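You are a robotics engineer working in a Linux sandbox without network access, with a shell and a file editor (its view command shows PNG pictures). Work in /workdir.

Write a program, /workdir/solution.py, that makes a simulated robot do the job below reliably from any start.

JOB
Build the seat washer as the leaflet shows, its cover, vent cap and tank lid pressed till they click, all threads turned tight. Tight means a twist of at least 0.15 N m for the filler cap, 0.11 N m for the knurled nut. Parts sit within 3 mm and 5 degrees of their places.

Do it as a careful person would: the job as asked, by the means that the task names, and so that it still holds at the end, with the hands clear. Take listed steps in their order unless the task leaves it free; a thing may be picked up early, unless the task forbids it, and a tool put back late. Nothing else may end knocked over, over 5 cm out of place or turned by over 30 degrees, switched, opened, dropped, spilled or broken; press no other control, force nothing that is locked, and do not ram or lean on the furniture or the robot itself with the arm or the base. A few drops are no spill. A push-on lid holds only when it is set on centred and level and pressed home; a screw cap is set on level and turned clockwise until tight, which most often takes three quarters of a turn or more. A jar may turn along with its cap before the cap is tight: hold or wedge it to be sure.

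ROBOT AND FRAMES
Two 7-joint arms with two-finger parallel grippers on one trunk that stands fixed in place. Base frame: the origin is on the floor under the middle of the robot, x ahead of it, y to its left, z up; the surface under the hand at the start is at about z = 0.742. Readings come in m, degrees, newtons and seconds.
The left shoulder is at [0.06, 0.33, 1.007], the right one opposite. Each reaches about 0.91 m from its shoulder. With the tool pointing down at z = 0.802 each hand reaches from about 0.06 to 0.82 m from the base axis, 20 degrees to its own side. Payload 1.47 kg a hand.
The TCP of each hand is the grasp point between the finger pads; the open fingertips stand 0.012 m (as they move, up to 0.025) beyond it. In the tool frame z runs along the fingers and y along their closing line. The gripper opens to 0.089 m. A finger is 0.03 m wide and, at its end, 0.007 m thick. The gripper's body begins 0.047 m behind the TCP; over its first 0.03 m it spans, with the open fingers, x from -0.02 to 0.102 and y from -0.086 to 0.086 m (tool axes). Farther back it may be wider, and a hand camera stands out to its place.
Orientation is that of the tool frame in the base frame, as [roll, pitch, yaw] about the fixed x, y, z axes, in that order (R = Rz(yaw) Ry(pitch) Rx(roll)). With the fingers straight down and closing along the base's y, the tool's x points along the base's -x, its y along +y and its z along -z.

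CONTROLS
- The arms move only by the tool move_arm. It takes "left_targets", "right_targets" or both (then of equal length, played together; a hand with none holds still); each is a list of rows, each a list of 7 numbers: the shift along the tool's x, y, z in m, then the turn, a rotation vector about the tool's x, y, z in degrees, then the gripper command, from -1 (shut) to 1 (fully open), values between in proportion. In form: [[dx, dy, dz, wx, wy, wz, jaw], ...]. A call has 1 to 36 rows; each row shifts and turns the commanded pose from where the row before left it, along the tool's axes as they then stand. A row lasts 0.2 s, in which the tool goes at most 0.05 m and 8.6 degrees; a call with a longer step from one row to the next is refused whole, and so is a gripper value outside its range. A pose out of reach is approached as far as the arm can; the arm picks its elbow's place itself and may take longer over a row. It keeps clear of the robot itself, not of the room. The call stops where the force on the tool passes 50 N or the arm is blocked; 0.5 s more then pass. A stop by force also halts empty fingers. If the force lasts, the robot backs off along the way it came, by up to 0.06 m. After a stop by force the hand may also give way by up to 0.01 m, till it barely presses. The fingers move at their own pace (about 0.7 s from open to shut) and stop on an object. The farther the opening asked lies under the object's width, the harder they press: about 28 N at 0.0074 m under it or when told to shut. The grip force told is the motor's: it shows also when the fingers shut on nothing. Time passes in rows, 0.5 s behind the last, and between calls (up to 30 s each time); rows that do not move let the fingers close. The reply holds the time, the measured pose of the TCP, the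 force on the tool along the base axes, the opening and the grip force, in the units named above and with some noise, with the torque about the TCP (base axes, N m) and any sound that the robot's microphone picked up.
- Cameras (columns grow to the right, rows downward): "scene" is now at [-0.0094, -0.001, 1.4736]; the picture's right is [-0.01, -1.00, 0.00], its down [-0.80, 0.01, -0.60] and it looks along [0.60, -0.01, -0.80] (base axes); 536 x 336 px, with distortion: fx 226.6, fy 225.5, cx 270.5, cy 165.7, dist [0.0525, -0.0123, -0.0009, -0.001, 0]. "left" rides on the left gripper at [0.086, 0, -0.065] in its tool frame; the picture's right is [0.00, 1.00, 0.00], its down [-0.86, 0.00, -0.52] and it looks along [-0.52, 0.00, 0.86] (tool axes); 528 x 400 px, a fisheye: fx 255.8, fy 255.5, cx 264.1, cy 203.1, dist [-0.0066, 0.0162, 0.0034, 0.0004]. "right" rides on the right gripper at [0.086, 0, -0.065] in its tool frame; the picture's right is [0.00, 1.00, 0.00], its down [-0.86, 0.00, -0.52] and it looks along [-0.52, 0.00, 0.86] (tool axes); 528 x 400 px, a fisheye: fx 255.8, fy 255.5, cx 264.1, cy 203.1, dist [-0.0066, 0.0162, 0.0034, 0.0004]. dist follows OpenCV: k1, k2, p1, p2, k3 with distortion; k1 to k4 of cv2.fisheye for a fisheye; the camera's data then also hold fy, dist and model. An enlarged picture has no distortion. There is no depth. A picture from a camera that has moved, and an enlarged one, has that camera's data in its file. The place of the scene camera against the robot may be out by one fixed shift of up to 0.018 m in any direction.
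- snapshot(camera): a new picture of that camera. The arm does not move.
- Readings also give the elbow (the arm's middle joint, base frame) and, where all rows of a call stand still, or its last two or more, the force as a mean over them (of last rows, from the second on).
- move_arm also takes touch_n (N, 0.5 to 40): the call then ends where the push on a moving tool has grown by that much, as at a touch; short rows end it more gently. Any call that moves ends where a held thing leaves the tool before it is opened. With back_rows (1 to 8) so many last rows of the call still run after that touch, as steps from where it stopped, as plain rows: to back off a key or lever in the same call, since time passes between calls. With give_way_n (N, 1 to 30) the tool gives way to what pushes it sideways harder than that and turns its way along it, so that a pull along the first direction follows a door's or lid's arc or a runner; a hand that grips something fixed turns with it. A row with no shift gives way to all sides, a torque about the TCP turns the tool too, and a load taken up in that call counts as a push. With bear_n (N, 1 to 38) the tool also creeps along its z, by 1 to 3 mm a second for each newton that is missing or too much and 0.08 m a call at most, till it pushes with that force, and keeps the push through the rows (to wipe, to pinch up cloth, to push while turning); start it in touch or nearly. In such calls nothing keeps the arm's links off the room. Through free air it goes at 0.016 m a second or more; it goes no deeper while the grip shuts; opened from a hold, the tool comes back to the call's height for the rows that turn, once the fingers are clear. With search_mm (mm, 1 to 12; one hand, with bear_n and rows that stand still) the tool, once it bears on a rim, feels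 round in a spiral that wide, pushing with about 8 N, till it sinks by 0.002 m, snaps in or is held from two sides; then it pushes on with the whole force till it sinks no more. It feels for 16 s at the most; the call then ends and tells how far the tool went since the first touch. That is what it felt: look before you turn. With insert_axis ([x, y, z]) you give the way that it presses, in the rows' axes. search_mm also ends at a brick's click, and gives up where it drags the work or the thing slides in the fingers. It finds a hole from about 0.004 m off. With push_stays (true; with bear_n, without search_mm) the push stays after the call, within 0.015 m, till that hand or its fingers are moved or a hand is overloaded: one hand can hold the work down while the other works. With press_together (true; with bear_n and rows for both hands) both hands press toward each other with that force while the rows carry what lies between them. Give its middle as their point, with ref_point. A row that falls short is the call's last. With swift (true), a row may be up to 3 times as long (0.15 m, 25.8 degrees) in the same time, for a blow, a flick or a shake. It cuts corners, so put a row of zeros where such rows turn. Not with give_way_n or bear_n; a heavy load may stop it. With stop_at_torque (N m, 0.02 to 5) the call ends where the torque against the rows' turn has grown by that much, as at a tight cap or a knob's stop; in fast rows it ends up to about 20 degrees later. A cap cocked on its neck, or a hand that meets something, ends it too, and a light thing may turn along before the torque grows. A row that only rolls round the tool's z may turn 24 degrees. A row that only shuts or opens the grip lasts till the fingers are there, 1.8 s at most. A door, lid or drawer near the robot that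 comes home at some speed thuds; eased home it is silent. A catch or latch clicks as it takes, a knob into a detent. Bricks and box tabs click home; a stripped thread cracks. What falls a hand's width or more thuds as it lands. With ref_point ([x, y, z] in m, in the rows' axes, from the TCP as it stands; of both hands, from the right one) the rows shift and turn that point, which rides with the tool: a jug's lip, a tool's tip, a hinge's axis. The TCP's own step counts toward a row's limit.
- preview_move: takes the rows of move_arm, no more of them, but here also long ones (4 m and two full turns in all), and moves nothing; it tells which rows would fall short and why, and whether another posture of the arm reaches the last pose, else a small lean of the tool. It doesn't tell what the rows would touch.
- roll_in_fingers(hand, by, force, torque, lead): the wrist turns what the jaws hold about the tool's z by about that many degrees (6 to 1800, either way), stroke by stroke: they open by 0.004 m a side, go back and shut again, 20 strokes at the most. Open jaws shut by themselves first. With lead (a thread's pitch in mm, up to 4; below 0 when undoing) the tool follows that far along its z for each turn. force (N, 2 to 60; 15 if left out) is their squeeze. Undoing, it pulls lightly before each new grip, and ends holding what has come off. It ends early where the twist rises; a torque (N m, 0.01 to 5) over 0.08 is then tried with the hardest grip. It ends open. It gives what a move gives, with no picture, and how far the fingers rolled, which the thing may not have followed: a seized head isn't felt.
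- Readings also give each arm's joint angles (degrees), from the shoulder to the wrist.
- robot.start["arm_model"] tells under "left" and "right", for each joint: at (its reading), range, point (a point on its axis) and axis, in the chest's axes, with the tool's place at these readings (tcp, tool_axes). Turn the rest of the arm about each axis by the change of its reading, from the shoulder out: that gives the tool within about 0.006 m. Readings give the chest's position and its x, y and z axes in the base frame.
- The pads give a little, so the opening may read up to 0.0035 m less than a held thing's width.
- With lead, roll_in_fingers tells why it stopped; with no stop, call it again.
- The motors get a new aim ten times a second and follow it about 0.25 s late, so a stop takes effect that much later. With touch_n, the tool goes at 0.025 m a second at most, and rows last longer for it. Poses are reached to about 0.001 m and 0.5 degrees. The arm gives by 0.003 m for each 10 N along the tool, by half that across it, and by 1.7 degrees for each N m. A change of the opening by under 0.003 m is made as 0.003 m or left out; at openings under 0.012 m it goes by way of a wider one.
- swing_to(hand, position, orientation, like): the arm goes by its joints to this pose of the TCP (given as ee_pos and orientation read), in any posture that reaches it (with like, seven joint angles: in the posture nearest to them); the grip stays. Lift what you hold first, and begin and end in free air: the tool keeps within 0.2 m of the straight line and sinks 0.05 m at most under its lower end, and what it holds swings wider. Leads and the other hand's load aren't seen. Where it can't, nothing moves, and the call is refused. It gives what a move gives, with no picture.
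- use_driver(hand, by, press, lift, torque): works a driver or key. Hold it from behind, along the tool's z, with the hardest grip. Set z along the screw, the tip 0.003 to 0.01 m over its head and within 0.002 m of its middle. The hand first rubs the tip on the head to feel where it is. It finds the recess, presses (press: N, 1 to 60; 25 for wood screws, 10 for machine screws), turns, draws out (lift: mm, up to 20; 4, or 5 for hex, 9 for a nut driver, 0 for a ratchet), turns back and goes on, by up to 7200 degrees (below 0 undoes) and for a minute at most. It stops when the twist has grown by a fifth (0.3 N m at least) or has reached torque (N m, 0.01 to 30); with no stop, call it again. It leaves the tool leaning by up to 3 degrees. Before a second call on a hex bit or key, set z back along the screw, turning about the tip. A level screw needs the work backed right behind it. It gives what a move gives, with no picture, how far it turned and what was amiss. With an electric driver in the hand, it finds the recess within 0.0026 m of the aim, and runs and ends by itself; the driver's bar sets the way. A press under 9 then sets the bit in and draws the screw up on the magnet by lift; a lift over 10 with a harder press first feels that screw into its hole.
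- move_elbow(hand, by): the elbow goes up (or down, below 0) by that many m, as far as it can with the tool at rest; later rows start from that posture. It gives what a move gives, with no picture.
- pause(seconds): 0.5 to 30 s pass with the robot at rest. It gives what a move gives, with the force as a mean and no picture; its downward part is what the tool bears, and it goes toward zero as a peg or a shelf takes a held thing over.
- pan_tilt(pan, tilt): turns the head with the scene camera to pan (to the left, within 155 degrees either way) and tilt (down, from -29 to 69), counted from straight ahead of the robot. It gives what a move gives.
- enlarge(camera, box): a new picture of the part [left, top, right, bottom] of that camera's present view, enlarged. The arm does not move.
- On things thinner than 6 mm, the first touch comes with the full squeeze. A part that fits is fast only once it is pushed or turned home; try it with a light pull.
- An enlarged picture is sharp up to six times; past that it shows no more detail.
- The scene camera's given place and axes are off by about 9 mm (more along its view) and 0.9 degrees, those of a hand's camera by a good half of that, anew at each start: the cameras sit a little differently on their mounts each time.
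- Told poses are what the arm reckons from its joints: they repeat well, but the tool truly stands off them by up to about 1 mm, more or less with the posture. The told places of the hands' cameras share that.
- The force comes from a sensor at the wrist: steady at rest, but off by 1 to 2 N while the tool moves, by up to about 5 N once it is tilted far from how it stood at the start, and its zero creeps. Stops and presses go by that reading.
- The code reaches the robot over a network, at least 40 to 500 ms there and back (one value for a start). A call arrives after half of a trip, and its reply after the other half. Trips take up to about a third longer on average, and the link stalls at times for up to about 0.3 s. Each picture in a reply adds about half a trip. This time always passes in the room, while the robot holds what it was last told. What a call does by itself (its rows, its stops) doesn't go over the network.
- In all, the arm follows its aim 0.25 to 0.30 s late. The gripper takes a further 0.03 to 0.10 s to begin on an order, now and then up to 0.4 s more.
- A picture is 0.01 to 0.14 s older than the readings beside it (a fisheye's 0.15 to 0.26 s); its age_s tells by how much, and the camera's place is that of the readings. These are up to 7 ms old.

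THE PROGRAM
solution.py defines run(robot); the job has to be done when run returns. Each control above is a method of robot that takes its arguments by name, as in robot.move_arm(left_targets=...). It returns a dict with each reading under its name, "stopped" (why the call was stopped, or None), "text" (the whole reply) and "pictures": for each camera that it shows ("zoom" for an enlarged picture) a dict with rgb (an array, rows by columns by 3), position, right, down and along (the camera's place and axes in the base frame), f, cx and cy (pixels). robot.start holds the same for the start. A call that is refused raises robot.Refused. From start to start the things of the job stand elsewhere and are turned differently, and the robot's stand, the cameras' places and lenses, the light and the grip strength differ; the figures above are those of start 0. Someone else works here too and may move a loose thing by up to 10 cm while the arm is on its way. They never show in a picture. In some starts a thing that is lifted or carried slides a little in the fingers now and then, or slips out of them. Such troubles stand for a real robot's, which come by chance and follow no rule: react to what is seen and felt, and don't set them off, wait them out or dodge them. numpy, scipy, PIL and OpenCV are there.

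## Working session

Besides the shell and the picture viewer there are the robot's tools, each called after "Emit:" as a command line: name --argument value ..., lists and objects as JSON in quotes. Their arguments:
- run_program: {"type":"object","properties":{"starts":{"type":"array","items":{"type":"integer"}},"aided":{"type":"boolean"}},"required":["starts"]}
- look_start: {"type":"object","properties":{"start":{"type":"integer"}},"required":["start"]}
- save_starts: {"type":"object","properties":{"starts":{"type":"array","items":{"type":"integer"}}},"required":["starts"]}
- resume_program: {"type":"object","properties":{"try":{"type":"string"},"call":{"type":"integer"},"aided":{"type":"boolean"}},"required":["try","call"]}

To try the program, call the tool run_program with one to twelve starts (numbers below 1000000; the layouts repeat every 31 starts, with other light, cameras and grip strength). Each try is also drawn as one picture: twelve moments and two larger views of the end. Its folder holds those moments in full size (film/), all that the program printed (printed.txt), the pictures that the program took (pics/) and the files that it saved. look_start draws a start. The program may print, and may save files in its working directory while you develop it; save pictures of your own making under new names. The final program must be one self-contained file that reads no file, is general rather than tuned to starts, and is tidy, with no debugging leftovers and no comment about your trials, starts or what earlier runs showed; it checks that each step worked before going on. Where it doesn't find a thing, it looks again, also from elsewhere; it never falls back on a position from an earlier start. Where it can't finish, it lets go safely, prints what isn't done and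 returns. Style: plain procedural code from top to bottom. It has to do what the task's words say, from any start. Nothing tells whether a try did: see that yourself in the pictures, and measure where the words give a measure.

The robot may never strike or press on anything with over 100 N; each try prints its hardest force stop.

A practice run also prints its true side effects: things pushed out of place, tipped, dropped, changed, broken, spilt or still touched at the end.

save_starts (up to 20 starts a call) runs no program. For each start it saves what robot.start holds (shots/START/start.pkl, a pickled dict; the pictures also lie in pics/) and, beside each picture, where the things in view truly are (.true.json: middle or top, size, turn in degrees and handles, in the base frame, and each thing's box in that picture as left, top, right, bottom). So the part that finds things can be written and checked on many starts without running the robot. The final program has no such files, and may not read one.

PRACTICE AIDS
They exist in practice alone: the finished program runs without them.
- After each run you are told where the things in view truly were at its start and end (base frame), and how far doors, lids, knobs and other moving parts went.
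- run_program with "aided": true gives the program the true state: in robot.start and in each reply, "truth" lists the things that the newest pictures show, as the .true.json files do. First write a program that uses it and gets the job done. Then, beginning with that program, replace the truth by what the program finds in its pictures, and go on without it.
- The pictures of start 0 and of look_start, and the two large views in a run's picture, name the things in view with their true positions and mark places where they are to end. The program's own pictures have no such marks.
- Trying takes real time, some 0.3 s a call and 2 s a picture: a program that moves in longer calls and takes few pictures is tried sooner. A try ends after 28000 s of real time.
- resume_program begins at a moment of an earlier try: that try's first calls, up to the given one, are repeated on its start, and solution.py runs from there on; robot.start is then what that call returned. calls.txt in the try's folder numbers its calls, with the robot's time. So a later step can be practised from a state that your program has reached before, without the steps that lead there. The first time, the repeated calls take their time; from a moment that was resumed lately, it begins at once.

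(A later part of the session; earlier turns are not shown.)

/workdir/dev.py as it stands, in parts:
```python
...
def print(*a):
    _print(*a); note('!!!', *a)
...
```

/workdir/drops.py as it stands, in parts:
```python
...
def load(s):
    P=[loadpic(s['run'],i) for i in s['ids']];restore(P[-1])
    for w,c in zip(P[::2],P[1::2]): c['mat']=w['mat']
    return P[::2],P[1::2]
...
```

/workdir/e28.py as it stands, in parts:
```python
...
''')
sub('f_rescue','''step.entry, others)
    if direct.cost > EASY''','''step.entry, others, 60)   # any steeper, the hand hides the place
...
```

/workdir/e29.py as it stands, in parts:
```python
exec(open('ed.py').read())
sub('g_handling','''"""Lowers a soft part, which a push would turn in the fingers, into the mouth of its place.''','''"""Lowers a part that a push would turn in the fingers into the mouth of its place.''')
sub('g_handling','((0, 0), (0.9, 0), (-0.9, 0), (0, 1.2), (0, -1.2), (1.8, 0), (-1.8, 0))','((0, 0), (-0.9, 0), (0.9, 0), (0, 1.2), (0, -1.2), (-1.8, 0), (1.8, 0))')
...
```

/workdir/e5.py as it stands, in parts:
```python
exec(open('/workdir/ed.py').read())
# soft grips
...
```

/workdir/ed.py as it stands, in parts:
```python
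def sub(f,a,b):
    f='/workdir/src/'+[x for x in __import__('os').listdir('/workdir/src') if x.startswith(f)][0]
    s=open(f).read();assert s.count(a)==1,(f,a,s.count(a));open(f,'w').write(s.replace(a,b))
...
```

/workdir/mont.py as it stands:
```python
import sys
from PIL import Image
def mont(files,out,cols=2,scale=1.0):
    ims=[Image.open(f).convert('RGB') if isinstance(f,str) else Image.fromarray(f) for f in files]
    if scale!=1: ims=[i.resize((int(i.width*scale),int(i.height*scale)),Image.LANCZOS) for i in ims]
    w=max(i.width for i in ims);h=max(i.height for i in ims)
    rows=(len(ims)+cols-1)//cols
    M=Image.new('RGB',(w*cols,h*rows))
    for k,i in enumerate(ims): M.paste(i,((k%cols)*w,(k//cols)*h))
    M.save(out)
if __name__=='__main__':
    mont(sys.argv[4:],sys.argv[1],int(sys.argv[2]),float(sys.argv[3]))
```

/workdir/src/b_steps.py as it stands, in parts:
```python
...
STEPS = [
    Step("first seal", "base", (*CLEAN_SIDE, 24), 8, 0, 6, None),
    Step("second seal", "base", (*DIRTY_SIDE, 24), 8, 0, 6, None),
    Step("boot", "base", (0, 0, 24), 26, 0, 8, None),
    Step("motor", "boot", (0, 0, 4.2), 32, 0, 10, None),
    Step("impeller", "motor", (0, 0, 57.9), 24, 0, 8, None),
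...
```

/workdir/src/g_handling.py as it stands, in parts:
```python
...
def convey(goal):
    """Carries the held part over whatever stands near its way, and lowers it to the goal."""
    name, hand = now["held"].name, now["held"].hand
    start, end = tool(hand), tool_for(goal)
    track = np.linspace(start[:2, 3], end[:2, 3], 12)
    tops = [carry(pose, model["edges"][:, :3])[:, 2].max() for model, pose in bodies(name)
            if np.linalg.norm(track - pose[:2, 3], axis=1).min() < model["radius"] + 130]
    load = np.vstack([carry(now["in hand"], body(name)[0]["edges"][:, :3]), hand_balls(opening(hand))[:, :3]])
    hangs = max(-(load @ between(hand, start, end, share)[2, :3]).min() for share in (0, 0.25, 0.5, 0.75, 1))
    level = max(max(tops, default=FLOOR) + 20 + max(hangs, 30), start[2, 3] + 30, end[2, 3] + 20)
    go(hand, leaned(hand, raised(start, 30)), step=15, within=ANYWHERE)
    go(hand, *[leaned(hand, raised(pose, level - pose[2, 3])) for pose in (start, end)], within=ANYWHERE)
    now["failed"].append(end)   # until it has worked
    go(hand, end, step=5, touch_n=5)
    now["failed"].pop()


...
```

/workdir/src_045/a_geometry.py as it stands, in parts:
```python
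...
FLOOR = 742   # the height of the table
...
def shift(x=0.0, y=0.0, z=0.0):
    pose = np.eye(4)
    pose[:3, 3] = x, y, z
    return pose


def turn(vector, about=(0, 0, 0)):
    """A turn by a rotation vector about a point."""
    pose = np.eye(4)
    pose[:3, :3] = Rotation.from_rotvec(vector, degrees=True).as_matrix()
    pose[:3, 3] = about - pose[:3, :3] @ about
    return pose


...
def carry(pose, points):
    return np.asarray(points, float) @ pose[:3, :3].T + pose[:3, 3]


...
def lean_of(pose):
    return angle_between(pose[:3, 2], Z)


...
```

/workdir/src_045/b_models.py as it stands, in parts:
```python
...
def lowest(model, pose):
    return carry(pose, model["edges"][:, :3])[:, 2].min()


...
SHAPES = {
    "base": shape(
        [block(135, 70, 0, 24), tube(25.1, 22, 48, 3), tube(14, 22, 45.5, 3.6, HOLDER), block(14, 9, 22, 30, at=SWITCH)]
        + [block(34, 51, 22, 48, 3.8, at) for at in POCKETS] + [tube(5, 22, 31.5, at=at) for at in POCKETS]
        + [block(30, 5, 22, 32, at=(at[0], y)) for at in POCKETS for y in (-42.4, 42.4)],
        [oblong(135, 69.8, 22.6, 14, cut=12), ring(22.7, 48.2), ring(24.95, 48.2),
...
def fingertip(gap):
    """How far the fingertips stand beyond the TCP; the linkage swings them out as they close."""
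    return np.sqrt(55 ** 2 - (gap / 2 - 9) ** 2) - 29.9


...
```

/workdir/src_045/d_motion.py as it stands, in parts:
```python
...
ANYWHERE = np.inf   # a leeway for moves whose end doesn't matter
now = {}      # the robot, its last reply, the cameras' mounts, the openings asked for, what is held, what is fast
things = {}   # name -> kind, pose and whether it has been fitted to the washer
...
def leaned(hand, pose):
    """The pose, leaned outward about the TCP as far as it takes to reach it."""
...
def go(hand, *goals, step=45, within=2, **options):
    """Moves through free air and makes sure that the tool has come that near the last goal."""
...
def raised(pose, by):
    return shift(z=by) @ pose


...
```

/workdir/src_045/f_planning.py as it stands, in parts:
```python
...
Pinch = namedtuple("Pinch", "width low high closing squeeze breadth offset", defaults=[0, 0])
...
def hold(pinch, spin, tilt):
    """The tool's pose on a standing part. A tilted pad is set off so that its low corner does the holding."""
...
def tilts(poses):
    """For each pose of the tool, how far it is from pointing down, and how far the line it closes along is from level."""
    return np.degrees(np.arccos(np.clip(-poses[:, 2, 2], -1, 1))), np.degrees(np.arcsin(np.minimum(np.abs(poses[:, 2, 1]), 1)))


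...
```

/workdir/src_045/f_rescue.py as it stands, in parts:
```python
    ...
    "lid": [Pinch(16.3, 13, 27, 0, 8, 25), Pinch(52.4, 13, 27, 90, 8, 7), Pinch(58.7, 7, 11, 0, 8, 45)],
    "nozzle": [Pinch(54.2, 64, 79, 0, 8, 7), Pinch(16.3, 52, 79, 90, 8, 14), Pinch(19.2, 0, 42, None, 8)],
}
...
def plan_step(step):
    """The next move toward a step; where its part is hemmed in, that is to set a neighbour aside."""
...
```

```bash
cd /workdir && cat src/e_survey*
```

```text
# ---------------------------------------------------------------- finding the parts on the table
# How each kind looks from above, the easiest to find first: a ring (radius, height) on which it shows one colour,
# that colour (logarithms of red to green, blue to green and brightness, against the mat), and how much it glints.

LOOKS = {
    "base": (55, 24, (-0.57, 0.18, -0.57), 0.3),
    "clean": (22, 95, (-0.5, 0.44, -0.5), 0.4),
    "cover": (20, 50, (-0.65, 0.18, -0.55), 0.4),
    "waste": (20, 90, (-0.05, 0.1, -0.6), 0.3),
    "lid": (20, 12, (-0.06, 0.17, -0.9), 0.25),
    "boot": (15, 36, (-0.06, 0.17, -1.8), 0.4),
    "cap": (14, 24, (-0.38, 0.66, -0.55), 0.3),
    "foam": (14, 18, (0.04, -0.6, -0.05), 0.25),
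    "float": (10, 18, (0.48, -0.5, -0.28), 0.25),
    "seal": (9.5, 8.5, (0.68, -0.09, -0.57), 0.3),
    "vent": (24.5, 22, (-0.04, 0.13, 0.28), 0.25),
    "impeller": (18, 12, (-0.04, 0.12, 0.26), 0.25),
    "motor": (12, 54, (-0.05, 0.14, 0.05), 0.5),
    "strainer": (9, 23, (-0.05, 0.14, -0.15), 0.35),
    "stand": (13.5, 30, (0.15, -0.2, -0.2), 0.35),
    "nut": (7, 13, (0.15, -0.7, -0.3), 0.7),
    "nozzle": (3, 25, (-0.05, 0.14, -0.95), 0.45),
}
TABLE = grid(5, (X, 270), (Y, 500)) + (595, 0, FLOOR)   # the places that the hands can reach
VIEWPOINTS = ([(520, 220), (720, 220), (720, -40), (720, -300), (520, -300), (520, -40)],
              [(620, -400), (620, -170), (620, 80), (620, 340)])
ROUND_ABOUT = [(20, 0), (-80, 90), (110, -90)]          # viewpoints round one place
POSSIBLE, LIKELY, SURE = 0.26, 0.38, 0.42               # merits of a match in wide pictures


def mat_colour(picture):
    """The logarithms of the mat's colour; it is the warmest of the pale surfaces."""
    spots = np.log(cv2.GaussianBlur(picture["rgb"].astype(np.float32), (0, 0), 1.0) + 8)[::5, ::5].reshape(-1, 3)
    pale = spots[(np.ptp(spots, axis=1) < 0.5) & (spots[:, 1] > np.percentile(spots[:, 1], 90) - 0.5)]
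    warmth = pale[:, 1] - pale[:, 2]
    return np.median(pale[warmth >= np.percentile(warmth, 70)], 0)


def colours(picture):
    """The picture's colours measured against the mat."""
    if "colours" not in picture:
        tone = np.log(cv2.GaussianBlur(picture["rgb"].astype(np.float32), (0, 0), 1.0) + 8) - picture["mat"]
        picture["colours"] = np.dstack([tone[..., 0] - tone[..., 1], tone[..., 2] - tone[..., 1], tone.mean(2)])
    return picture["colours"]


def colour_match(picture, kind, tolerance=(1, 1, 1)):
    """For each pixel, how near its colour is to that of a kind of part."""
    colour, glint = LOOKS[kind][2:]
    leeway = np.array([0.06 + 0.25 * abs(colour[0]), 0.06 + 0.25 * abs(colour[1]), glint]) * tolerance
    return np.exp(-np.square((colours(picture) - colour) / leeway).sum(2) / 2).astype(np.float32)


def beyond_area(points):
    low, high = now["area"]
    return np.linalg.norm(np.maximum(np.maximum(low - points[..., :2], points[..., :2] - high), 0), axis=-1)


def likeness(pictures, kind, points, radius):
    """For each point, how far a ring round it shows a patch of the colour of that kind of part."""
    spots = points[:, None] + np.vstack([ring(radius, 0, 8), ring(SHAPES[kind]["radius"] + 12, 0, 8)])[:, :3]
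    total, count = 0, 0.5
    for picture in pictures:
        at = pixels(picture, spots)
        seen, found = in_frame(picture, at[:, :8]).all(1), sample(colour_match(picture, kind), at)
        total, count = total + seen * (found[:, :8].mean(1) - 0.5 * found[:, 8:].mean(1)), count + seen
    return np.maximum(total / count, 0) * np.exp(-(beyond_area(points) / 110) ** 2)


def strongest(patch, points, size):
    """The strength and the middle of the strongest patch of colour, which is then wiped out."""
    strength, middle = patch.max(), points[patch.argmax()]
    for _ in range(3):
        near = np.linalg.norm((points - middle)[:, :2], axis=1) < size + 4
        middle = np.average(points[near], 0, patch[near] ** 2 + 1e-9)
    patch[near | (patch == strength)] = 0
    return strength, middle


def on_its_side(model):
    return shift(z=model["radius"]) @ turn(Y * 90) @ shift(z=-model["height"] / 2)


def postures(kind, spacing):
    """The ways in which a part can rest on a place, turned in steps of about that many mm at its rim."""
    model = SHAPES[kind]
    yaws = np.linspace(0, 360, 2 * int(np.pi * model["radius"] / spacing), endpoint=False)
    if kind == "base":
        return [turn(Z * yaw) for yaw in yaws]
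    if kind == "cover":
        return [np.eye(4)] + [turn(Z * yaw) @ on_its_side(model) for yaw in yaws]
    if kind in OBLONG:
        return [turn(Z * yaw) for yaw in yaws[yaws < 180]]
    return [np.eye(4)]


def search(pictures, kind, places, others):
    """The likeliest pose of a part at one of the places, beside the things already known, and its merit."""
    model, (radius, height, _, _) = built()[1] if kind == "base" and kind in things else SHAPES[kind], LOOKS[kind]
    patch = likeness(pictures, kind, places + Z * height, radius)
    for other_model, pose in others:
        if not (kind == "nozzle" and other_model is SHAPES["stand"]):
            live = np.flatnonzero(patch > 0.02)
            gaps = distance(other_model["solids"], carry(inverse(pose), places[live] + Z * 6))
            patch[live[gaps < radius]] = 0
    size = model["height"] / 2 if kind == "cover" else model["radius"]
    step, reach = max(2, size / 30), 5 + size / 4
    shifts, rests = grid(step, (X, reach), (Y, reach)), postures(kind, 2.5 * step)
    best, least = (0, None), max(0.04, patch.max() / 5)
    for batch in range(8):
        guesses = []
        while patch.max() > least and len(guesses) < min(60 / len(rests), 3 + 4 * batch):
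            strength, place = strongest(patch, places, size)
            poses = [shift(*place) @ rest for rest in rests]
            guesses.append((sweep(pictures, model, poses, shifts, step, None)[0] * strength ** 0.3, strength, poses))
        for _, strength, poses in sorted(guesses, key=lambda guess: -guess[0])[:2]:
            _, rough = sweep(pictures, model, poses, shifts, step)
            fine, share, count = refine([(picture, model) for picture in pictures], rough, (5, 5, 2, 0.3, 0.3, 8), others,
                                        windows=(2 * step, 1.5 * step, 2, 1.5))
            was, middle = carry(rough, Z * model["height"] / 2), carry(fine, Z * model["height"] / 2)
            pose = shift(*(middle - was)[:2]) @ turn(Z * turn_of(fine @ inverse(rough))[2], was) @ rough
            best = max(best, (share * strength ** 0.3 * min(1, count / 60), pose), key=lambda found: found[0])
        if best[0] > SURE + 0.06 * max(2 - batch, 0):
            break
    return best


def kind_of(name):
    return name.split()[-1]


def redness(pictures, point):
    return sum(sample(colours(picture), pixels(picture, point[None]))[0, 0] for picture in pictures)


def turn_end_for_end(pictures, slack, windows, margin=1):
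    """Tells by its lip and its grille which way round the cover lies. Returns whether that is not as it was thought."""
    model, pose = body("cover")
    merits = []
    for way_round in [pose] + [pose @ shift(z=length) @ turn(X * 180) for length in (90, 97, 104)]:
        way_round, share, count = refine([(picture, model) for picture in pictures], way_round, slack, bodies("cover"), windows=windows)
        lip = carry(way_round, ring(21, 102)[:, :3])
        tints = np.concatenate([sample(colours(picture), pixels(picture, lip))[in_frame(picture, pixels(picture, lip)), 0]
                                for picture in pictures] + [[0]])
        merits.append((count * (share - 0.4) * min(np.mean(tints < LOOKS["cover"][2][0] / 2), 0.7), way_round))
    if DEBUG: note('   ends', [round(float(merit[0]), 1) for merit in merits])
    merit, way_round = max(merits[1:], key=lambda found: found[0])
    if merit > margin * max(merits[0][0], 0):
        things["cover"]["pose"] = way_round
        return True
    return False


def find(name, pictures, places, least):
    """Searches the pictures for a loose thing and notes its pose if the match is good enough."""
    others = [body(known) for known in things if known != name and not things[known]["fitted"]]
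    merit, pose = search(pictures, kind_of(name), places, others)
    if merit <= least:
        return False
    if name == "base":   # its ends look alike: the red switch tells them apart, and later how it stood before
        pose = max(pose, pose @ turn(Z * 180), key=lambda way_round: way_round[:3, 0] @ things[name]["pose"][:3, 0]
                   if name in things else redness(pictures, carry(way_round, (*SWITCH, 28))))
    if name == "nozzle" and "stand" in things and np.linalg.norm((pose - things["stand"]["pose"])[:2, 3]) < 12:
        pose = shift(z=5) @ pose
    things.setdefault(name, {"kind": kind_of(name), "pose": pose, "fitted": False})
    relocate(name, pose)
    if name == "cover" and lying(pose):
        turn_end_for_end(pictures, (5, 5, 1, 0.3, 0.3, 4), (4, 3, 2, 1.5))
    return True


def places_round(name):
    return grid(5, (X, 140), (Y, 140)) + (*middle_of(name)[:2], FLOOR)


def hover(hand, x, y):
    """Takes a hand's camera high over a place on the table."""
    pose = pointing(0, 14)
    pose[:3, 3] = (np.clip(x, 440, 740), y, FLOOR + 358) - pose[:3, :3] @ CAMERA_MOUNT[:3, 3]
    take_turn(hand)
    swing(hand, leaned(hand, pose))
    grip(hand, FULLY_OPEN)


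def overview(x, y):
    hand = "left" if y > 90 else "right"
    hover(hand, x, y)
    return wide(hand)


def views_round(point, size=None):
    """Pictures of a point from three sides, wide ones unless a size is given."""
    hand, pictures = "left" if point[1] > 0 else "right", []
    for offset in ROUND_ABOUT:
        hover(hand, *point[:2] + offset)
        pictures.append(look(hand, point, size) if size else wide(hand))
    return pictures


def survey():
    """Finds everything on the table; for what is in doubt it looks again from other places, and then closely."""
    names = [name for kind in LOOKS for name in (("first seal", "second seal") if kind == "seal" else (kind,))]
    now["area"], pictures = (TABLE[:, :2].min(0), TABLE[:, :2].max(0)), []
    for viewpoints in VIEWPOINTS:
        if all(name in things or name == "stand" for name in names):
            break
        pictures += [overview(*viewpoint) for viewpoint in viewpoints]
        for name in names:
            if name not in things and find(name, pictures, TABLE, POSSIBLE if name == "stand" else LIKELY):
                note_area()
    if not ("base" in things or find("base", pictures, TABLE, POSSIBLE)):
        raise Impasse("the base is nowhere to be seen")
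    for step in STEPS:
        if step.name not in things and find_fallen(step.name, pictures, TABLE):
            note_area()


def note_area():
    """Once most things are known, notes the area over which they are spread."""
    if len(things) > 9:
        middles = np.array([middle_of(name)[:2] for name in things])
        now["area"] = (middles.min(0) - 30, middles.max(0) + 30)


def any_way_up(kind):
    """The ways in which a part can be turned about its middle, about 15 degrees apart."""
    return [turn(Z * heading) @ turn(Y * lean) @ turn(Z * spin) @ shift(z=-SHAPES[kind]["height"] / 2)
            for lean in range(0, 91 if kind in EITHER_WAY else 181, 15)
            for heading in np.linspace(0, 360, int(23.5 * np.sin(np.radians(lean))) + 1, endpoint=False)
            for spin in range(0, 180 if kind in OBLONG else 1, 30 if lean % 180 else 15)]


def gap_to(others, points):
    """How far points are from the table and the things on it."""
    return np.min([points[:, 2] - FLOOR] + [distance(model["solids"], carry(inverse(pose), points)) for model, pose in others], 0)


def best_few(pictures, model, poses, shifts, step, count):
    """The poses that match best, each at its best shift."""
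    matches = sorted((sweep(pictures, model, [pose], shifts, step) for pose in poses), key=lambda match: -match[0])
    return [pose for _, pose in matches[:count]]


def rod_votes(pictures, pose):
    """How many pictures show the white tip of the waste tank's rod where it should be seen, less how many don't."""
    tip, votes = shape(SHAPES["waste"]["solids"], [ring(2, 87.3, 12)]), 0
    for picture in pictures:
        if len(outline(picture, tip, pose, [])) > 8:
            on_it, round_it = (np.median(sample(colours(picture), pixels(picture, carry(pose, ring(radius, 87)[:, :3])))[:, 2])
                               for radius in (2, 13))
            votes += 1 if on_it > round_it + 0.36 else -1
    return votes


def either_way(pictures, kind, pose, others, windows):
    """Fits a part near a pose, and also turned over; the better fit shows more edges than chance would."""
    views, slack = [(picture, SHAPES[kind]) for picture in pictures], (4, 4, 4, 8, 8, 8)
    fit = refine(views, pose, slack, others, windows=windows)
    if kind == "waste":   # it is as wide as it is high
        fits = [refine(views, fit[0] @ turn(X * angle, bulk_of(kind)), slack, others, windows=windows) for angle in (90, 180, 270)]
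        return max([fit, *fits], key=lambda fit: fit[1] + 0.1 * rod_votes(pictures, fit[0]))
    fits = [fit, refine(views, turned_over(kind, fit[0]), slack, others, windows=windows)]
    return max(fits, key=lambda fit: -lean_of(fit[0]) if kind in EITHER_WAY else fit[2] * (fit[1] - 0.2))


def search_fallen(pictures, kind, middle, others):
    """The likeliest pose of a part that rests any way up near a point, and the share of its edges that were found."""
    model, size = SHAPES[kind], span(SHAPES[kind])
    pictures = [dict(picture, gate=colour_match(picture, kind, (1.7, 1.7, 3)), spacing=1.5) for picture in pictures]
    step, poses = max(1.5, size / 10), [shift(*middle) @ way_up for way_up in any_way_up(kind)]
    on_table = [raised(pose, FLOOR + 1 - lowest(model, pose)) for pose in poses]
    guesses = (best_few(pictures, model, on_table, grid(step, (X, size + 6), (Y, size + 6)), step, 20)
               + best_few(pictures, model, poses, grid(step, (X, 5 * step), (Y, 5 * step), (Z, 5 * step)), step, 20))
    step, fits = 0.7 * step, []
    nudges = [np.eye(4)] + [turn(sign * 5 * axis, Z * model["height"] / 2) for sign in (1, -1) for axis in (X, Y, Z)]
    shifts = grid(step, (X, step), (Y, step), (Z, 2 * step))
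    guesses = [sweep(pictures, model, [pose @ nudge for nudge in nudges], shifts, step) for pose in guesses]
    for _, pose in sorted(guesses, key=lambda guess: -guess[0])[:10]:
        pose, share, count = either_way(pictures, kind, pose, others, (2 * step, 1.5 * step, step, 1.5, 1, 0.7))
        twin = any(body is model and np.linalg.norm((place - pose)[:3, 3]) < 10 for body, place in others)
        if -7 < gap_to(others, carry(pose, model["edges"][:, :3])).min() < 8 and not twin:
            fits.append((count * (share - 0.25), share * min(1, count / 100), pose))
    return max(fits, key=lambda fit: fit[0], default=(0, 0, None))[1:]


def rested(model, pose):
    """The pose of a part that is near the table, set down on it."""
    if lowest(model, pose) > FLOOR + 7:
        return pose
    if lean_of(pose) < 6:
        return levelled(raised(pose, FLOOR - pose[2, 3]))
    return raised(pose, FLOOR - lowest(model, pose))


def find_fallen(name, pictures, places):
    """Looks closely at the patches of a part's colour, for it may have toppled or landed on something."""
    kind, others, best = kind_of(name), bodies(name), (0, None)
    points, size = (places[::2, None] + Z * np.arange(5, 170, 10)[:, None]).reshape(-1, 3), span(SHAPES[kind])
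    points = points[np.abs(gap_to(others, points) - size / 2 - 3) < size / 2]
    patch = likeness(pictures, kind, points, 0.6 * LOOKS[kind][0])
    middles = [middle for strength, middle in (strongest(patch, points, size) for _ in range(5)) if strength > 0.05]
    if name in things and places is not TABLE:
        middles.insert(2, middle_of(name))
    merit, standing = search(pictures, kind, places, others)
    if merit > POSSIBLE:
        middles.insert(0 if merit > POSSIBLE + 0.06 else 2, carry(standing, Z * SHAPES[kind]["height"] / 2))
    for middle in middles:
        if best[0] < CLEARLY - 0.1:
            closer = views_round(middle, min(2.2 * size + 70, 220))
            best = max(best, search_fallen(closer, kind, middle, others), key=lambda found: found[0])
    if best[0] > PLAINLY - 0.05:
        things[name] = {"kind": kind, "pose": rested(SHAPES[kind], best[1]), "fitted": False}
    return best[0] > PLAINLY - 0.05


def seek(name):
    """Looks for a thing that isn't where it was: first round that place, then all over the table."""
    pictures, can_fall = [], name != "base"
    if name in things:
        places, pictures = places_round(name), views_round(middle_of(name))
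        keep_track(pictures[0], name)
        if find_fallen(name, pictures, places) if can_fall else find(name, pictures, places, SURE):
            return
    for viewpoints in VIEWPOINTS:
        pictures += [overview(*viewpoint) for viewpoint in viewpoints]
        if can_fall and find_fallen(name, pictures, TABLE) or find(name, pictures, TABLE, POSSIBLE):
            return
    raise Impasse(f"the {name} is nowhere to be seen")


def keep_track(picture, but=None):
    """Notes the new places of loose things that have been moved. Returns whether there are any."""
    moved = False
    for name in [name for name in things if not things[name]["fitted"] and name != but]:
        model, pose = body(name)
        if in_frame(picture, pixels(picture, middle_of(name))) and len(outline(picture, model, pose, bodies(name))) > 40:
            _, pose = sweep([picture], model, [pose], grid(2, (X, 6), (Y, 6)), 2)
            share = refine([(picture, model)], pose, (3, 3, 2, 0.3, 0.3, 3), bodies(name), windows=(4, 2, 1.5))[1]
            before = middle_of(name)
            if share < 0.5 and find(name, [picture], places_round(name), max(share + 0.1, SURE)):
                moved |= np.linalg.norm(middle_of(name) - before) > 8
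    return moved
```

```bash
cd /workdir && cat src/e_looking* src/h_threads* src/b_steps*; cat t79.py; cat build.py; cat ed.py
```

```text
# ---------------------------------------------------------------- looking

PLAINLY, CLEARLY = 0.53, 0.75     # shares of a model's edges that a close look shows
SOFT = ("seal", "foam", "boot")   # the kinds that give in the fingers


def enlarged(hand, box, rows=None):
    zoom = call("enlarge", camera=hand, box=[int(side) for side in box])["pictures"]["zoom"]
    return develop({"rgb": zoom["rgb"][:rows], "f": zoom["f"], "centre": np.array([zoom["cx"], zoom["cy"]]),
                    "camera": tool(hand) @ now["mount"][hand], "tool": tool(hand), "gap": opening(hand),
                    "mat": now["mat"].get(hand)})


def wide(hand):
    """A wide picture of what lies beyond the fingers. It also tells how the mat looks to that camera."""
    picture = enlarged(hand, (114, 0, 414, 300), 436)
    picture["mat"] = now["mat"][hand] = mat_colour(picture)
    return picture


def look(hand, point, size):
    """A picture round a point, size pixels of the fisheye wide."""
    local = carry(inverse(tool(hand) @ now["mount"][hand]), point)
    middle = (264, 203) + 256 * unit(local[:2]) * np.arctan2(np.hypot(*local[:2]), local[2])
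    corner_at = np.clip(middle - size / 2, 0, (528 - size, 400 - size))
    return enlarged(hand, [*corner_at, *corner_at + size])


def calibrate(hand):
    """Finds where the camera truly sits on the hand, from the outline of the fingers at two openings."""
    now["mount"][hand] = CAMERA_MOUNT
    for x in (560, 620, 680):
        views = []
        for gap, box in ((20, (199, 180, 329, 310)), (FULLY_OPEN, (124, 190, 404, 400))):
            grip(hand, gap)
            views.append((dict(enlarged(hand, box), camera=CAMERA_MOUNT), hand_shape(opening(hand))))
        share, mount = mount_from(views)
        if share > CLEARLY:
            now["mount"][hand] = mount
            return
        swing(hand, shift(x, 250 * SIDE[hand], FLOOR + HIGH) @ pointing(0, 30))
    raise Impasse(f"the {hand} camera doesn't show the fingers")


def mount_from(views):
    """The share of the fingers' edges that the views show, and the camera's pose on the hand that fits them best."""
    best = (0, np.eye(4))
    for depth in np.arange(-30, 31, 2.0):
        right, down, _ = CAMERA_MOUNT[:3, :3].T
        pose = shift(*unit(Z * fingertip(20) - CAMERA_MOUNT[:3, 3]) * depth)
        _, pose = sweep([views[0][0]], views[0][1], [pose], grid(0.8, (right, 20), (down, 20)), 0.8, None)
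        pose, share, _ = refine(views, pose, (8, 8, 8, 0.8, 0.8, 0.8), None, expected=np.eye(4),
                                windows=(1.5, 1.5, 1.0, 0.6, 0.4, 0.3))
        if share > best[0]:
            best = (share, pose)
    return best[0], FINGER_OFFSET @ inverse(best[1]) @ CAMERA_MOUNT


def body(name):
    return SHAPES[things[name]["kind"]], things[name]["pose"]


def bodies(*without):
    return [body(name) for name in things if name not in without]


def fitted(name):
    return name in things and things[name]["fitted"]


def middle_of(name):
    model, pose = body(name)
    return carry(pose, Z * model["height"] / 2)


def relocate(name, pose):
    """Puts a thing at a new pose in the robot's mind; what is fitted to the base goes with it."""
    change = pose @ inverse(things[name]["pose"])
    things[name]["pose"] = pose
    if name == "base":
        for thing in things.values():
            if thing["fitted"]:
                thing["pose"] = change @ thing["pose"]


def built(but=None):
    """The names of the base and of the parts fitted to it, and the one shape that they make."""
    names, base = ["base"] + [name for name in things if fitted(name) and name != but], things["base"]["pose"]
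    return names, joined([(body(name)[0], (inverse(base) @ things[name]["pose"])[:3, 3]) for name in names])


def swivelled(name, pose):
    """A pose of a part and, if that would show, the same turned a little either way about the upright."""
    middle = carry(pose, Z * body(name)[0]["height"] / 2)
    return [turn(Z * yaw, middle) @ pose for yaw in (range(-15, 16, 3) if name in OBLONG or lying(pose) else [0])]


def sight(picture, name, slack, least, loose=False):
    """Looks for a thing near where it is thought to be. Returns the share of its edges that were found."""
    (model, pose), others, reach = body(name), bodies(name), 8 if loose else 1.4
    poses = swivelled(name, pose) if loose else [pose]
    _, found = sweep([picture], model, poses, grid(0.7, (X, reach), (Y, reach)), 0.7, others)
    found, share, count = refine([(picture, model)], found, slack, others, expected=found if loose else pose)
    if count < 20 or share < least:
        return 0
    things[name]["pose"] = found
    return share


def sight_askew(picture, name, upright, rise, least):
    """Looks for a part that leans, or stands up to rise higher than in a pose."""
    model, others = body(name)[0], bodies(name)
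    poses = [turn(turn(Z * heading)[:3, 0] * lean, carry(upright, Z * model["height"] / 2)) @ upright
             for lean in (0, 8, 16, 24) for heading in range(0, 360, 45 if lean else 360)]
    _, pose = sweep([picture], model, poses, grid(1.3, (X, 7), (Y, 7), (Z, rise / 2 + 2)) + Z * rise / 2, 1.3, others)
    pose, share, count = refine([(picture, model)], pose, (3, 3, 3, 6, 6, 3), others, windows=(2, 1.5, 1, 0.6, 0.4))
    if count < 20 or share < least:
        return 0
    things[name]["pose"] = pose if name in OBLONG else pose @ turn(Z * bearing((inverse(pose) @ upright)[:3, 0]))
    return share


def sight_held(picture, name, in_hand):
    """Finds how a part sits in the fingers; it may have slid along them or turned between them."""
    kind, others, hand_pose = things[name]["kind"], bodies(name), picture["tool"]
    squash = np.diag([1, min(picture["gap"] / now["held"].pinch.width, 1) if kind in SOFT else 1, 1, 1])
    model, axes, expected = SHAPES[kind], hand_pose[:3, :3], hand_pose @ squash @ in_hand
    pose, share, _ = refine([(picture, model)], expected, (0.6, 0.3, 0.5, 0.5, 1, 1), others, axes, expected)
    pad, slack = carry(hand_pose, Z * (fingertip(picture["gap"]) - 8)), (3, 0.3, 3, 0.5, 4, 1)
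    pitched = [turn(axes[:, 1] * pitch, pad) @ expected for pitch in range(-32, 33, 4)]
    starts = [sweep([picture], model, poses, grid(1, (axes[:, 0], 12), (axes[:, 2], 14)), 1, others)[1]
              for poses in (pitched, swivelled(name, expected))]
    fits = [refine([(picture, model)], start, slack, others, axes) for start in starts]
    if max(share, *[fit[1] for fit in fits]) < CLEARLY - 0.1:   # it may have swung far round under its own weight
        swung = [turn(axes[:, 1] * pitch, pad) @ expected for pitch in range(-95, 96, 5) if abs(pitch) > 30]
        start = sweep([picture], model, swung, grid(1, (axes[:, 0], 26), (axes[:, 2], 26)), 1, others)[1]
        fits.append(refine([(picture, model)], start, slack, others, axes))
    if max(share, *[fit[1] for fit in fits]) < PLAINLY:   # rings seen end on leave their depth and their tilt in doubt
        ray = unit(pad - picture["camera"][:3, 3])
        across = grid(0.5, (np.cross(ray, axes[:, 1]), 14))
        starts = [sweep([picture], model, [shift(*ray * depth) @ tilted], across, 0.5, others)[1]
                  for depth in range(-15, 16, 3) for tilted in pitched[::2]]
        fits += [refine([(picture, model)], start, slack, others, axes) for start in starts]
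    slid, slid_share, _ = max(fits, key=lambda fit: fit[1] - min(np.linalg.norm(turn_of(fit[0] @ inverse(expected))), 24) / 200)
    against_its_weight = (carry(slid, bulk_of(kind)) - carry(expected, bulk_of(kind)))[2] > 1.5
    if slid_share > share + (0.25 if against_its_weight else 0.08):
        pose, share = slid, slid_share
    things[name]["pose"] = hand_pose @ inverse(squash) @ inverse(hand_pose) @ pose
    things[name]["pose"][:3, :3] = Rotation.from_matrix(things[name]["pose"][:3, :3]).as_matrix()
    return share
# ---------------------------------------------------------------- making parts fast

# For each part that clicks: the opening of the fingers whose tips press on it, and the height at which they do.
CLICKS = {"cover": (42, 104), "vent": (30, 23), "lid": (4, 27.6)}
# For each thread: its pitch, and the twist to turn it to, which lies well over the one asked for.
THREADS = {"nut": (1.0, 0.15), "cap": (3.0, 0.21)}


def come_over(step, hand, pose, rise, gap):
    """Brings the hand over a pose in the frame of a fitted part, and looks where that part is exactly."""
    goal = leaned(hand, raised(things[step.name]["pose"] @ pose, rise))
    if np.linalg.norm((tool(hand) - goal)[:2, 3]) > 30 or angle_between(tool(hand)[:3, 2], goal[:3, 2]) > 15:
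        swing(hand, at_height(hand, goal, HIGH))
    go(hand, goal)
    grip(hand, gap)
    check_seated(step, hand, step.rest)


def click(step):
    """Presses a part home with the fingertips."""
    name, (gap, top) = step.name, CLICKS[step.name]
    presses = np.array([shift(z=top) @ pointing(spin, tilt) @ shift(np.clip(3.5 * tilt, -14, 14), 0, -fingertip(gap))
                        for spin in range(0, 360, 15) for tilt in range(-16, 17, 4)])
    poses = things[name]["pose"] @ presses
    cost = {hand: costs(hand, poses, gap, bodies(name), poses[0, :3, 3], 30, 4) + [miss(hand, pose) / 60 for pose in poses]
            for hand in SIDE}
    hand = min(SIDE, key=lambda hand: cost[hand].min())
    if not np.isfinite(cost[hand].min()):
        raise Trouble("no hand can press it")
    chosen = presses[cost[hand].argmin()]
    take_turn(hand)
    come_over(step, hand, chosen, 30, gap)
    on_it = things[name]["pose"] @ chosen
    go(hand, raised(on_it, 6), step=12)
    if not move(hand, raised(on_it, -7), step=2, touch_n=4)["stopped"]:
        raise Trouble("the fingertips missed it")
    for force in (22, 30, 38):
        press(hand, -Z, force, 8)
        if name in now["fast"] and now["catches"] >= len(now["fast"] & set(CLICKS)):
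            break
    go(hand, raised(on_it, 30), step=12)
    if name not in now["fast"]:
        things[name]["fitted"] = False
        raise Trouble("it doesn't click")


def strokes_for(name, hand, others, most):
    """The longest clockwise run of holds, 10 degrees apart, in which the hand can turn a part where it sits."""
    pose, pinch, best = things[name]["pose"], PINCHES[name][0], []
    facing = outward(hand, pose @ hold(pinch, 0, 0)) - bearing(pose[:3, 0])
    for tilt in range(0, 21, 4):
        holds = np.array([hold(pinch, facing + roll, tilt) for roll in range(140, -141, -10)])
        good = (spare_reach(hand, raised(pose @ holds, 8)) > 5) & (room(pose @ holds, pinch.width + 8, others) > 1)
        for first in sorted(range(len(good)), key=lambda k: abs(k + most / 2 - len(good) / 2)):
            count = np.argmin(np.r_[good[first:first + most], False])
            if count > len(best) + 1:
                best = holds[first:first + count]
    return best


def arc(hand, name, end):
    """Poses that lead the hand round a part's axis to the end pose."""
    middle, start = things[name]["pose"], tool(hand)
    roll = roll_between(hand, start, end)
    unrolled = turn(-middle[:3, 2] * roll, middle[:3, 3]) @ end
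    shares = np.linspace(0, 1, int(abs(roll) / 19.5) + 2)[1:]
    return [turn(middle[:3, 2] * roll * k, middle[:3, 3]) @ between(hand, start, unrolled, k) for k in shares]


def come_round(step, hand, holds):
    """Brings the open fingers down round a part that sits on its thread."""
    if len(holds) < 4:
        raise Trouble("there is no room to turn it")
    come_over(step, hand, holds[0], 30, PINCHES[step.name][0].width + 8)
    pose = things[step.name]["pose"] @ holds[0]
    go(hand, leaned(hand, raised(pose, 22)), step=12)
    lower(hand, pose)


def stroke(step, hand, holds, **options):
    """Rolls back round a part, grips it, turns it through the holds and lets go.

    Returns after how many degrees the turn was stopped, if it was.
    """
    name, pinch = step.name, PINCHES[step.name][0]
    start = things[name]["pose"]
    move(hand, *arc(hand, name, start @ holds[0]), bend=21, rest=2, swift=True)
    go(hand, start @ holds[0])
    take_hold(hand, pinch, gently=False)
    lead = np.clip(height_over(place_of(step), start), 0, THREADS[name][0] * (len(holds) - 1) / 36)
    stopped = move(hand, *arc(hand, name, start @ shift(z=-lead) @ holds[-1]), **options)["stopped"]
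    turned = abs(roll_between(hand, start @ holds[0], tool(hand)))
    things[name]["pose"] = start @ shift(z=-min(lead, THREADS[name][0] * turned / 360))
    grip(hand, pinch.width + 8)
    return turned if stopped else None


def steady_motor(hand):
    """Pinches the impeller from the side with the other hand, so that the motor can't turn along with the nut.

    Returns the holds in which this hand can turn the nut beside it.
    """
    helper, impeller, pinch = other(hand), things["impeller"]["pose"], PINCHES["impeller"][0]
    toward = bearing(shoulder(helper) - impeller[:3, 3]) - bearing(impeller[:3, 0])
    best = (-np.inf, None, [])
    for aside in range(-60, 61, 10):
        for tilt in (50, 55, 60):
            pose = impeller @ shift(z=4) @ pointing(toward + aside, -tilt) @ shift(12.5, 0, 7 - fingertip(pinch.width))
            free = room(np.array([raised(pose, by) for by in (0, 30, 60)]), pinch.width + LEEWAY, bodies("impeller", "nut")).min()
            if free > 2:
                holds = strokes_for("nut", hand, bodies("nut") + [(hand_shape(pinch.width), pose)], 6)
                merit = 3 * len(holds) - 40 / free - abs(aside) / 20 - abs(tilt - 55) / 5
                if merit > best[0]:
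                    best = (merit, pose, holds)
    _, pose, holds = best
    if len(holds) < 4:
        raise Trouble("there is no room to hold the motor")
    take_turn(helper)
    swing(helper, raised(pose, 170))
    grip(helper, pinch.width + LEEWAY)
    go(helper, raised(pose, 35))
    lower(helper, pose)
    take_hold(helper, pinch)
    return holds


def screw(step):
    """Turns a part that rests on the start of its thread down until it is tight."""
    name, pinch, (pitch, torque) = step.name, PINCHES[step.name][0], THREADS[step.name]
    hand = max(SIDE, key=lambda hand: spare_reach(hand, place_of(step) @ hold(pinch, 0, 0)))
    take_turn(hand)
    holds = strokes_for(name, hand, bodies(name), 29 if name == "nut" else 14)
    come_round(step, hand, holds)
    now["fast"].add(name)
    if name == "nut":
        turns = np.clip(height_over(place_of(step), things[name]["pose"]) + 2, 0, step.rest + 1) / pitch
        for _ in range(int(np.ceil(turns * 36 / (len(holds) - 1)))):
            stroke(step, hand, holds, bend=21, rest=1, swift=True)
        let_go(hand, pinch)
        holds = steady_motor(hand)
        come_round(step, hand, holds)
    before = None
    for _ in range(40):
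        stop = stroke(step, hand, holds, bend=4, stop_at_torque=torque)
        if before is not None and stop is not None and stop < 30:
            break
        before = stop
    else:
        raise Trouble("it doesn't get tight")
    let_go(hand, pinch)
    check_seated(step, hand, 0)
    if name == "nut":
        park(hand)
        let_go(other(hand), PINCHES["impeller"][0])
# ---------------------------------------------------------------- the leaflet
# Each step: the part, what it sits on, its place there, how far above that place it first meets
# anything and how far above it comes to rest, the push that gets it there, and how it is made fast.

Step = namedtuple("Step", "name parent place entry rest push fastening")
STEPS = [
    Step("first seal", "base", (*CLEAN_SIDE, 24), 8, 0, 6, None),
    Step("second seal", "base", (*DIRTY_SIDE, 24), 8, 0, 6, None),
    Step("boot", "base", (0, 0, 24), 26, 0, 8, None),
    Step("motor", "boot", (0, 0, 4.2), 32, 0, 10, None),
    Step("impeller", "motor", (0, 0, 57.9), 24, 0, 8, None),
    Step("nut", "motor", (0, 0, 69.8), 12, 5.7, 4, "thread"),
    Step("cover", "base", (0, 0, 24), 86, 1.5, 10, "click"),
    Step("foam", "cover", (0, 0, 96), 7, 0, 4, None),
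    Step("vent", "cover", (0, 0, 96.3), 18, 1.5, 10, "click"),
    Step("clean", "base", (*CLEAN_SIDE, 32.7), 16, 0, 10, None),
    Step("strainer", "clean", (0, 0, 99), 15, 0, 5, None),
    Step("cap", "clean", (0, 0, 102), 21, 9, 5, "thread"),
    Step("waste", "base", (*DIRTY_SIDE, 32.7), 16, 0, 10, None),
    Step("float", "waste", (0, 0, 66), 31, 0, 4, None),
    Step("lid", "waste", (0, 0, 90), 8, 1, 10, "click"),
    Step("nozzle", "base", (*HOLDER, 24), 23, 0, 8, None),
]
exec(open('dv.py').read())
for s in sys.argv[1:]:
    th,now['area']=pickle.load(open('/tmp/found_%s.pkl'%s,'rb'));things.clear();things.update(th);out=''
    for st in STEPS[:7]:
        n=st[0]
        for k in range(8 if n=='cover' else 0):
            try: p,final=plan_step(st)
            except Trouble: out+='FAIL';break
            a,b=p.start@p.hold,p.goal@p.hold
            path=np.array([raised(between(p.hand,a,b,x),80) for x in np.linspace(0,1,15)])
            out+=' | %s%s %.0f %s t%.0f roll %.0f>%.0f wind %.2f path %.2f at %s'%(p.name if p.name!=n else '','R' if p.rescue else '',p.cost,p.hand[0],angle_between(p.hold[:3,2],-Z),wrist_roll(p.hand,a),wrist_roll(p.hand,b),winding(p.hand,b[None])[0],winding(p.hand,path).max(),'' if final else p.goal[:2,3].round())
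            if final:break
            things[p.name]['pose']=p.goal
        things[n].update(pose=place_of(st),fitted=True)
    print(s[4:],out,flush=True)
"""build.py [exp.py|-] [run_dir tag]   (no arguments: the final program)"""
import glob,sys,base64,pickle
src='\n\n'.join(open(f).read().rstrip('\n')+'\n' for f in sorted(glob.glob('/workdir/src/[a-z]_*.py')))
if len(sys.argv)>1:
    st=None
    if len(sys.argv)>3:
        raw=open(f'/workdir/runs/{sys.argv[2]}/state_{sys.argv[3]}.pkl','rb').read();d=pickle.loads(raw);d['calls']=int(sys.argv[4]) if len(sys.argv)>4 else d['calls'];raw=pickle.dumps(d);st=base64.b64encode(raw).decode();print('resume at call',pickle.loads(raw)['calls'])
    src+='\nRESUME=%r\n'%st+open('/workdir/dev.py').read()
    if sys.argv[1]!='-': src+=open(sys.argv[1]).read()
else:
    src=''.join(l for l in src.splitlines(True) if 'if DEBUG:' not in l)
compile(src,'solution.py','exec');open('/workdir/solution.py','w').write(src);print(src.count('\n'),'lines')
def sub(f,a,b):
    f='/workdir/src/'+[x for x in __import__('os').listdir('/workdir/src') if x.startswith(f)][0]
    s=open(f).read();assert s.count(a)==1,(f,a,s.count(a));open(f,'w').write(s.replace(a,b))
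def redef(f,name,new):
    import re
    f='/workdir/src/'+[x for x in __import__('os').listdir('/workdir/src') if x.startswith(f)][0]
    s=open(f).read();m=re.search(r'^def %s\(.*?(?=^\S|\Z)'%name,s,re.S|re.M);assert m,name
    tail=m.group(0)[len(m.group(0).rstrip('\n')):]
    open(f,'w').write(s[:m.start()]+(new.strip('\n')+tail if new else '')+s[m.end():])
```

```bash
cd /workdir && export OMP_NUM_THREADS=1 && cat > t84.py <<'E'
exec(open('dv.py').read())
d=pickle.load(open('runs/045_start149/state_nozzle.pkl','rb'))
print(d.keys())
things.clear();things.update(d['things']);now.update(d['now']);now['failed']=[]
st=STEPS[-1];m=SHAPES['nozzle']
for yaw in (10,100,190,280):
  for xy in ((414,-138),(560,60)):
    now['failed']=[]
    pose=shift(*xy,FLOOR+13)@turn(Z*yaw)@turn(X*93.7)
    pose=raised(pose,FLOOR-lowest(m,pose))
    things['nozzle']['pose']=pose
    out=''
    for k in range(3):
        p,final=plan_step(st)
        tip=carry(p.hold,Z*fingertip(p.pinch.width))
        out+=' | %.0f %s w%s tip%s x%s tilt %.0f>%.0f goal lean %.0f'%(p.cost,p.hand[0],p.pinch.width,tip.round(0),p.hold[:3,0].round(2),tilts((p.start@p.hold)[None])[0][0],tilts((p.goal@p.hold)[None])[0][0],lean_of(p.goal))
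        now['failed'].append(p.start@p.hold)
    print(yaw,xy,out,flush=True)
E
python3 t84.py; python3 - <<'E'
exec(open('/workdir/ed.py').read())
sub('f_rescue','"nozzle": [Pinch(54.2, 64, 79, 0, 8, 7)','"nozzle": [Pinch(54.2, 72, 79, 0, 8, 7)')
E
python3 t84.py
```

```text
dict_keys(['now', 'things', 'calls', 'extra'])
10 (414, -138)  | 21 r w54.2 tip[ 0.  1. 55.] x[-0.   -0.5   0.87] tilt 34>60 goal lean 0 | 22 r w54.2 tip[-0.  6. 56.] x[-0.    0.71 -0.71] tilt 49>45 goal lean 0 | 24 r w54.2 tip[-0. -2. 71.] x[-0.   -0.26  0.97] tilt 19>75 goal lean 0
10 (560, 60)  | 40 r w19.2 tip[ 0. -5. 22.] x[ 0.   -0.26 -0.97] tilt 11>15 goal lean 90 | 47 l w19.2 tip[-0. -2. 31.] x[0.   0.5  0.87] tilt 26>30 goal lean 90 | 48 l w19.2 tip[ 1. -4. 21.] x[ 0. -0.  1.] tilt 15>15 goal lean 90
100 (414, -138)  | 27 r w54.2 tip[ 0.  2. 56.] x[-0.   -0.26  0.97] tilt 19>75 goal lean 0 | 29 r w54.2 tip[ 0.  2. 72.] x[-0.   -0.26  0.97] tilt 19>75 goal lean 0 | 35 r w19.2 tip[-0. -0. 21.] x[-0.   -0.5   0.87] tilt 34>60 goal lean 0
100 (560, 60)  | 25 l w54.2 tip[-0. -4. 55.] x[-0.   -0.26  0.97] tilt 19>75 goal lean 0 | 27 l w54.2 tip[-0. -2. 71.] x[-0.   -0.26  0.97] tilt 19>75 goal lean 0 | 33 l w54.2 tip[-0. -4. 55.] x[-0.   -0.26  0.97] tilt 19>75 goal lean 0
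190 (414, -138)  | 21 r w54.2 tip[ 0.  1. 55.] x[-0.   -0.5   0.87] tilt 34>60 goal lean 0 | 24 l w54.2 tip[-0.  3. 64.] x[-0.    0.5  -0.87] tilt 34>60 goal lean 0 | 23 r w54.2 tip[-0. -2. 71.] x[-0.   -0.26  0.97] tilt 19>75 goal lean 0
190 (560, 60)  | 37 l w54.2 tip[ 0. -4. 64.] x[ 0.   -0.26 -0.97] tilt 11>15 goal lean 90 | 39 l w19.2 tip[ 0. -7. 21.] x[ 0. -0. -1.] tilt 4>0 goal lean 90 | 44 r w19.2 tip[-0. -7. 15.] x[0.   0.26 0.97] tilt 11>15 goal lean 90
280 (414, -138)  | 21 l w54.2 tip[-0.  6. 56.] x[-0.    0.71 -0.71] tilt 49>45 goal lean 0 | 22 l w54.2 tip[ 0.  1. 55.] x[-0.   -0.5   0.87] tilt 34>60 goal lean 0 | 23 l w54.2 tip[-0.  8. 68.] x[-0.    0.71 -0.71] tilt 49>45 goal lean 0
280 (560, 60)  | 20 l w54.2 tip[-0.  6. 56.] x[-0.    0.71 -0.71] tilt 49>45 goal lean 0 | 22 l w54.2 tip[-0.  8. 68.] x[-0.    0.71 -0.71] tilt 49>45 goal lean 0 | 23 l w54.2 tip[ 0.  1. 55.] x[-0.   -0.5   0.87] tilt 34>60 goal lean 0
dict_keys(['now', 'things', 'calls', 'extra'])
10 (414, -138)  | 22 r w54.2 tip[-0.  4. 58.] x[-0.    0.71 -0.71] tilt 49>45 goal lean 0 | 23 r w54.2 tip[ 0.  1. 67.] x[-0.   -0.5   0.87] tilt 34>60 goal lean 0 | 24 r w54.2 tip[-0.  6. 70.] x[-0.    0.71 -0.71] tilt 49>45 goal lean 0
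10 (560, 60)  | 40 r w19.2 tip[ 0. -5. 22.] x[ 0.   -0.26 -0.97] tilt 11>15 goal lean 90 | 47 l w19.2 tip[-0. -2. 31.] x[0.   0.5  0.87] tilt 26>30 goal lean 90 | 48 l w19.2 tip[ 1. -4. 21.] x[ 0. -0.  1.] tilt 15>15 goal lean 90
100 (414, -138)  | 29 r w54.2 tip[ 0.  5. 61.] x[-0.   -0.26  0.97] tilt 19>75 goal lean 0 | 29 r w54.2 tip[ 0.  1. 76.] x[-0.   -0.26  0.97] tilt 19>75 goal lean 0 | 35 r w19.2 tip[-0. -0. 21.] x[-0.   -0.5   0.87] tilt 34>60 goal lean 0
100 (560, 60)  | 26 l w54.2 tip[-0. -1. 67.] x[-0.   -0.26  0.97] tilt 19>75 goal lean 0 | 32 l w54.2 tip[-0. -1. 83.] x[-0.   -0.26  0.97] tilt 19>75 goal lean 0 | 34 l w54.2 tip[-0. -1. 67.] x[-0.   -0.26  0.97] tilt 19>75 goal lean 0
190 (414, -138)  | 23 l w54.2 tip[-0.  1. 67.] x[-0.    0.5  -0.87] tilt 34>60 goal lean 0 | 23 r w54.2 tip[-0. -1. 67.] x[-0.   -0.26  0.97] tilt 19>75 goal lean 0 | 25 r w54.2 tip[ 0.  1. 76.] x[-0.   -0.5   0.87] tilt 34>60 goal lean 0
190 (560, 60)  | 39 l w54.2 tip[ 0. -5. 69.] x[ 0.   -0.26 -0.97] tilt 11>15 goal lean 90 | 39 l w19.2 tip[ 0. -7. 21.] x[ 0. -0. -1.] tilt 4>0 goal lean 90 | 44 r w19.2 tip[-0. -7. 15.] x[0.   0.26 0.97] tilt 11>15 goal lean 90
280 (414, -138)  | 21 l w54.2 tip[-0.  4. 58.] x[-0.    0.71 -0.71] tilt 49>45 goal lean 0 | 23 l w54.2 tip[-0.  6. 70.] x[-0.    0.71 -0.71] tilt 49>45 goal lean 0 | 23 l w54.2 tip[ 0.  1. 67.] x[-0.   -0.5   0.87] tilt 34>60 goal lean 0
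280 (560, 60)  | 21 l w54.2 tip[-0.  4. 58.] x[-0.    0.71 -0.71] tilt 49>45 goal lean 0 | 23 l w54.2 tip[-0.  6. 70.] x[-0.    0.71 -0.71] tilt 49>45 goal lean 0 | 25 l w54.2 tip[ 0.  1. 67.] x[-0.   -0.5   0.87] tilt 34>60 goal lean 0
```

```bash
cd /workdir && export OMP_NUM_THREADS=1 && python3 - <<'E'
exec(open('/workdir/ed.py').read())
sub('g_handling','''    go(hand, leaned(hand, raised(start, 30)), step=15, within=ANYWHERE)
    go(hand, *[leaned''','''    with on_trial(start if now["held"].rescue else None):
        go(hand, leaned(hand, raised(start, 30)), step=15, within=ANYWHERE)
    go(hand, *[leaned''') if 0 else None
sub('g_handling','''    go(hand, leaned(hand, raised(start, 30)), step=15, within=ANYWHERE)
    go(hand, *[leaned(hand, raised(pose, level - pose[2, 3])) for pose in (start, end)], within=ANYWHERE)
    now["failed"].append(end)   # until it has worked
    go(hand, end, step=5, touch_n=5)
    now["failed"].pop()
''','''    failed = now["failed"]
    now["failed"] = failed + [start] * now["held"].rescue   # until it has worked
    go(hand, leaned(hand, raised(start, 30)), step=15, within=ANYWHERE)
    now["failed"] = failed
    go(hand, *[leaned(hand, raised(pose, level - pose[2, 3])) for pose in (start, end)], within=ANYWHERE)
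    now["failed"].append(end)   # until it has worked
    go(hand, end, step=5, touch_n=5)
    now["failed"].pop()
''')
E
grep -n -B3 -A10 'for middle in middles' src/e_survey.py
```

```text
304-    merit, standing = search(pictures, kind, places, others)
305-    if merit > POSSIBLE:
306-        middles.insert(0 if merit > POSSIBLE + 0.06 else 2, carry(standing, Z * SHAPES[kind]["height"] / 2))
307:    for middle in middles:
308-        if best[0] < CLEARLY - 0.1:
309-            closer = views_round(middle, min(2.2 * size + 70, 220))
310-            best = max(best, search_fallen(closer, kind, middle, others), key=lambda found: found[0])
311-    if best[0] > PLAINLY - 0.05:
312-        things[name] = {"kind": kind, "pose": rested(SHAPES[kind], best[1]), "fitted": False}
313-    return best[0] > PLAINLY - 0.05
314-
315-
316-def seek(name):
317-    """Looks for a thing that isn't where it was: first round that place, then all over the table."""
```

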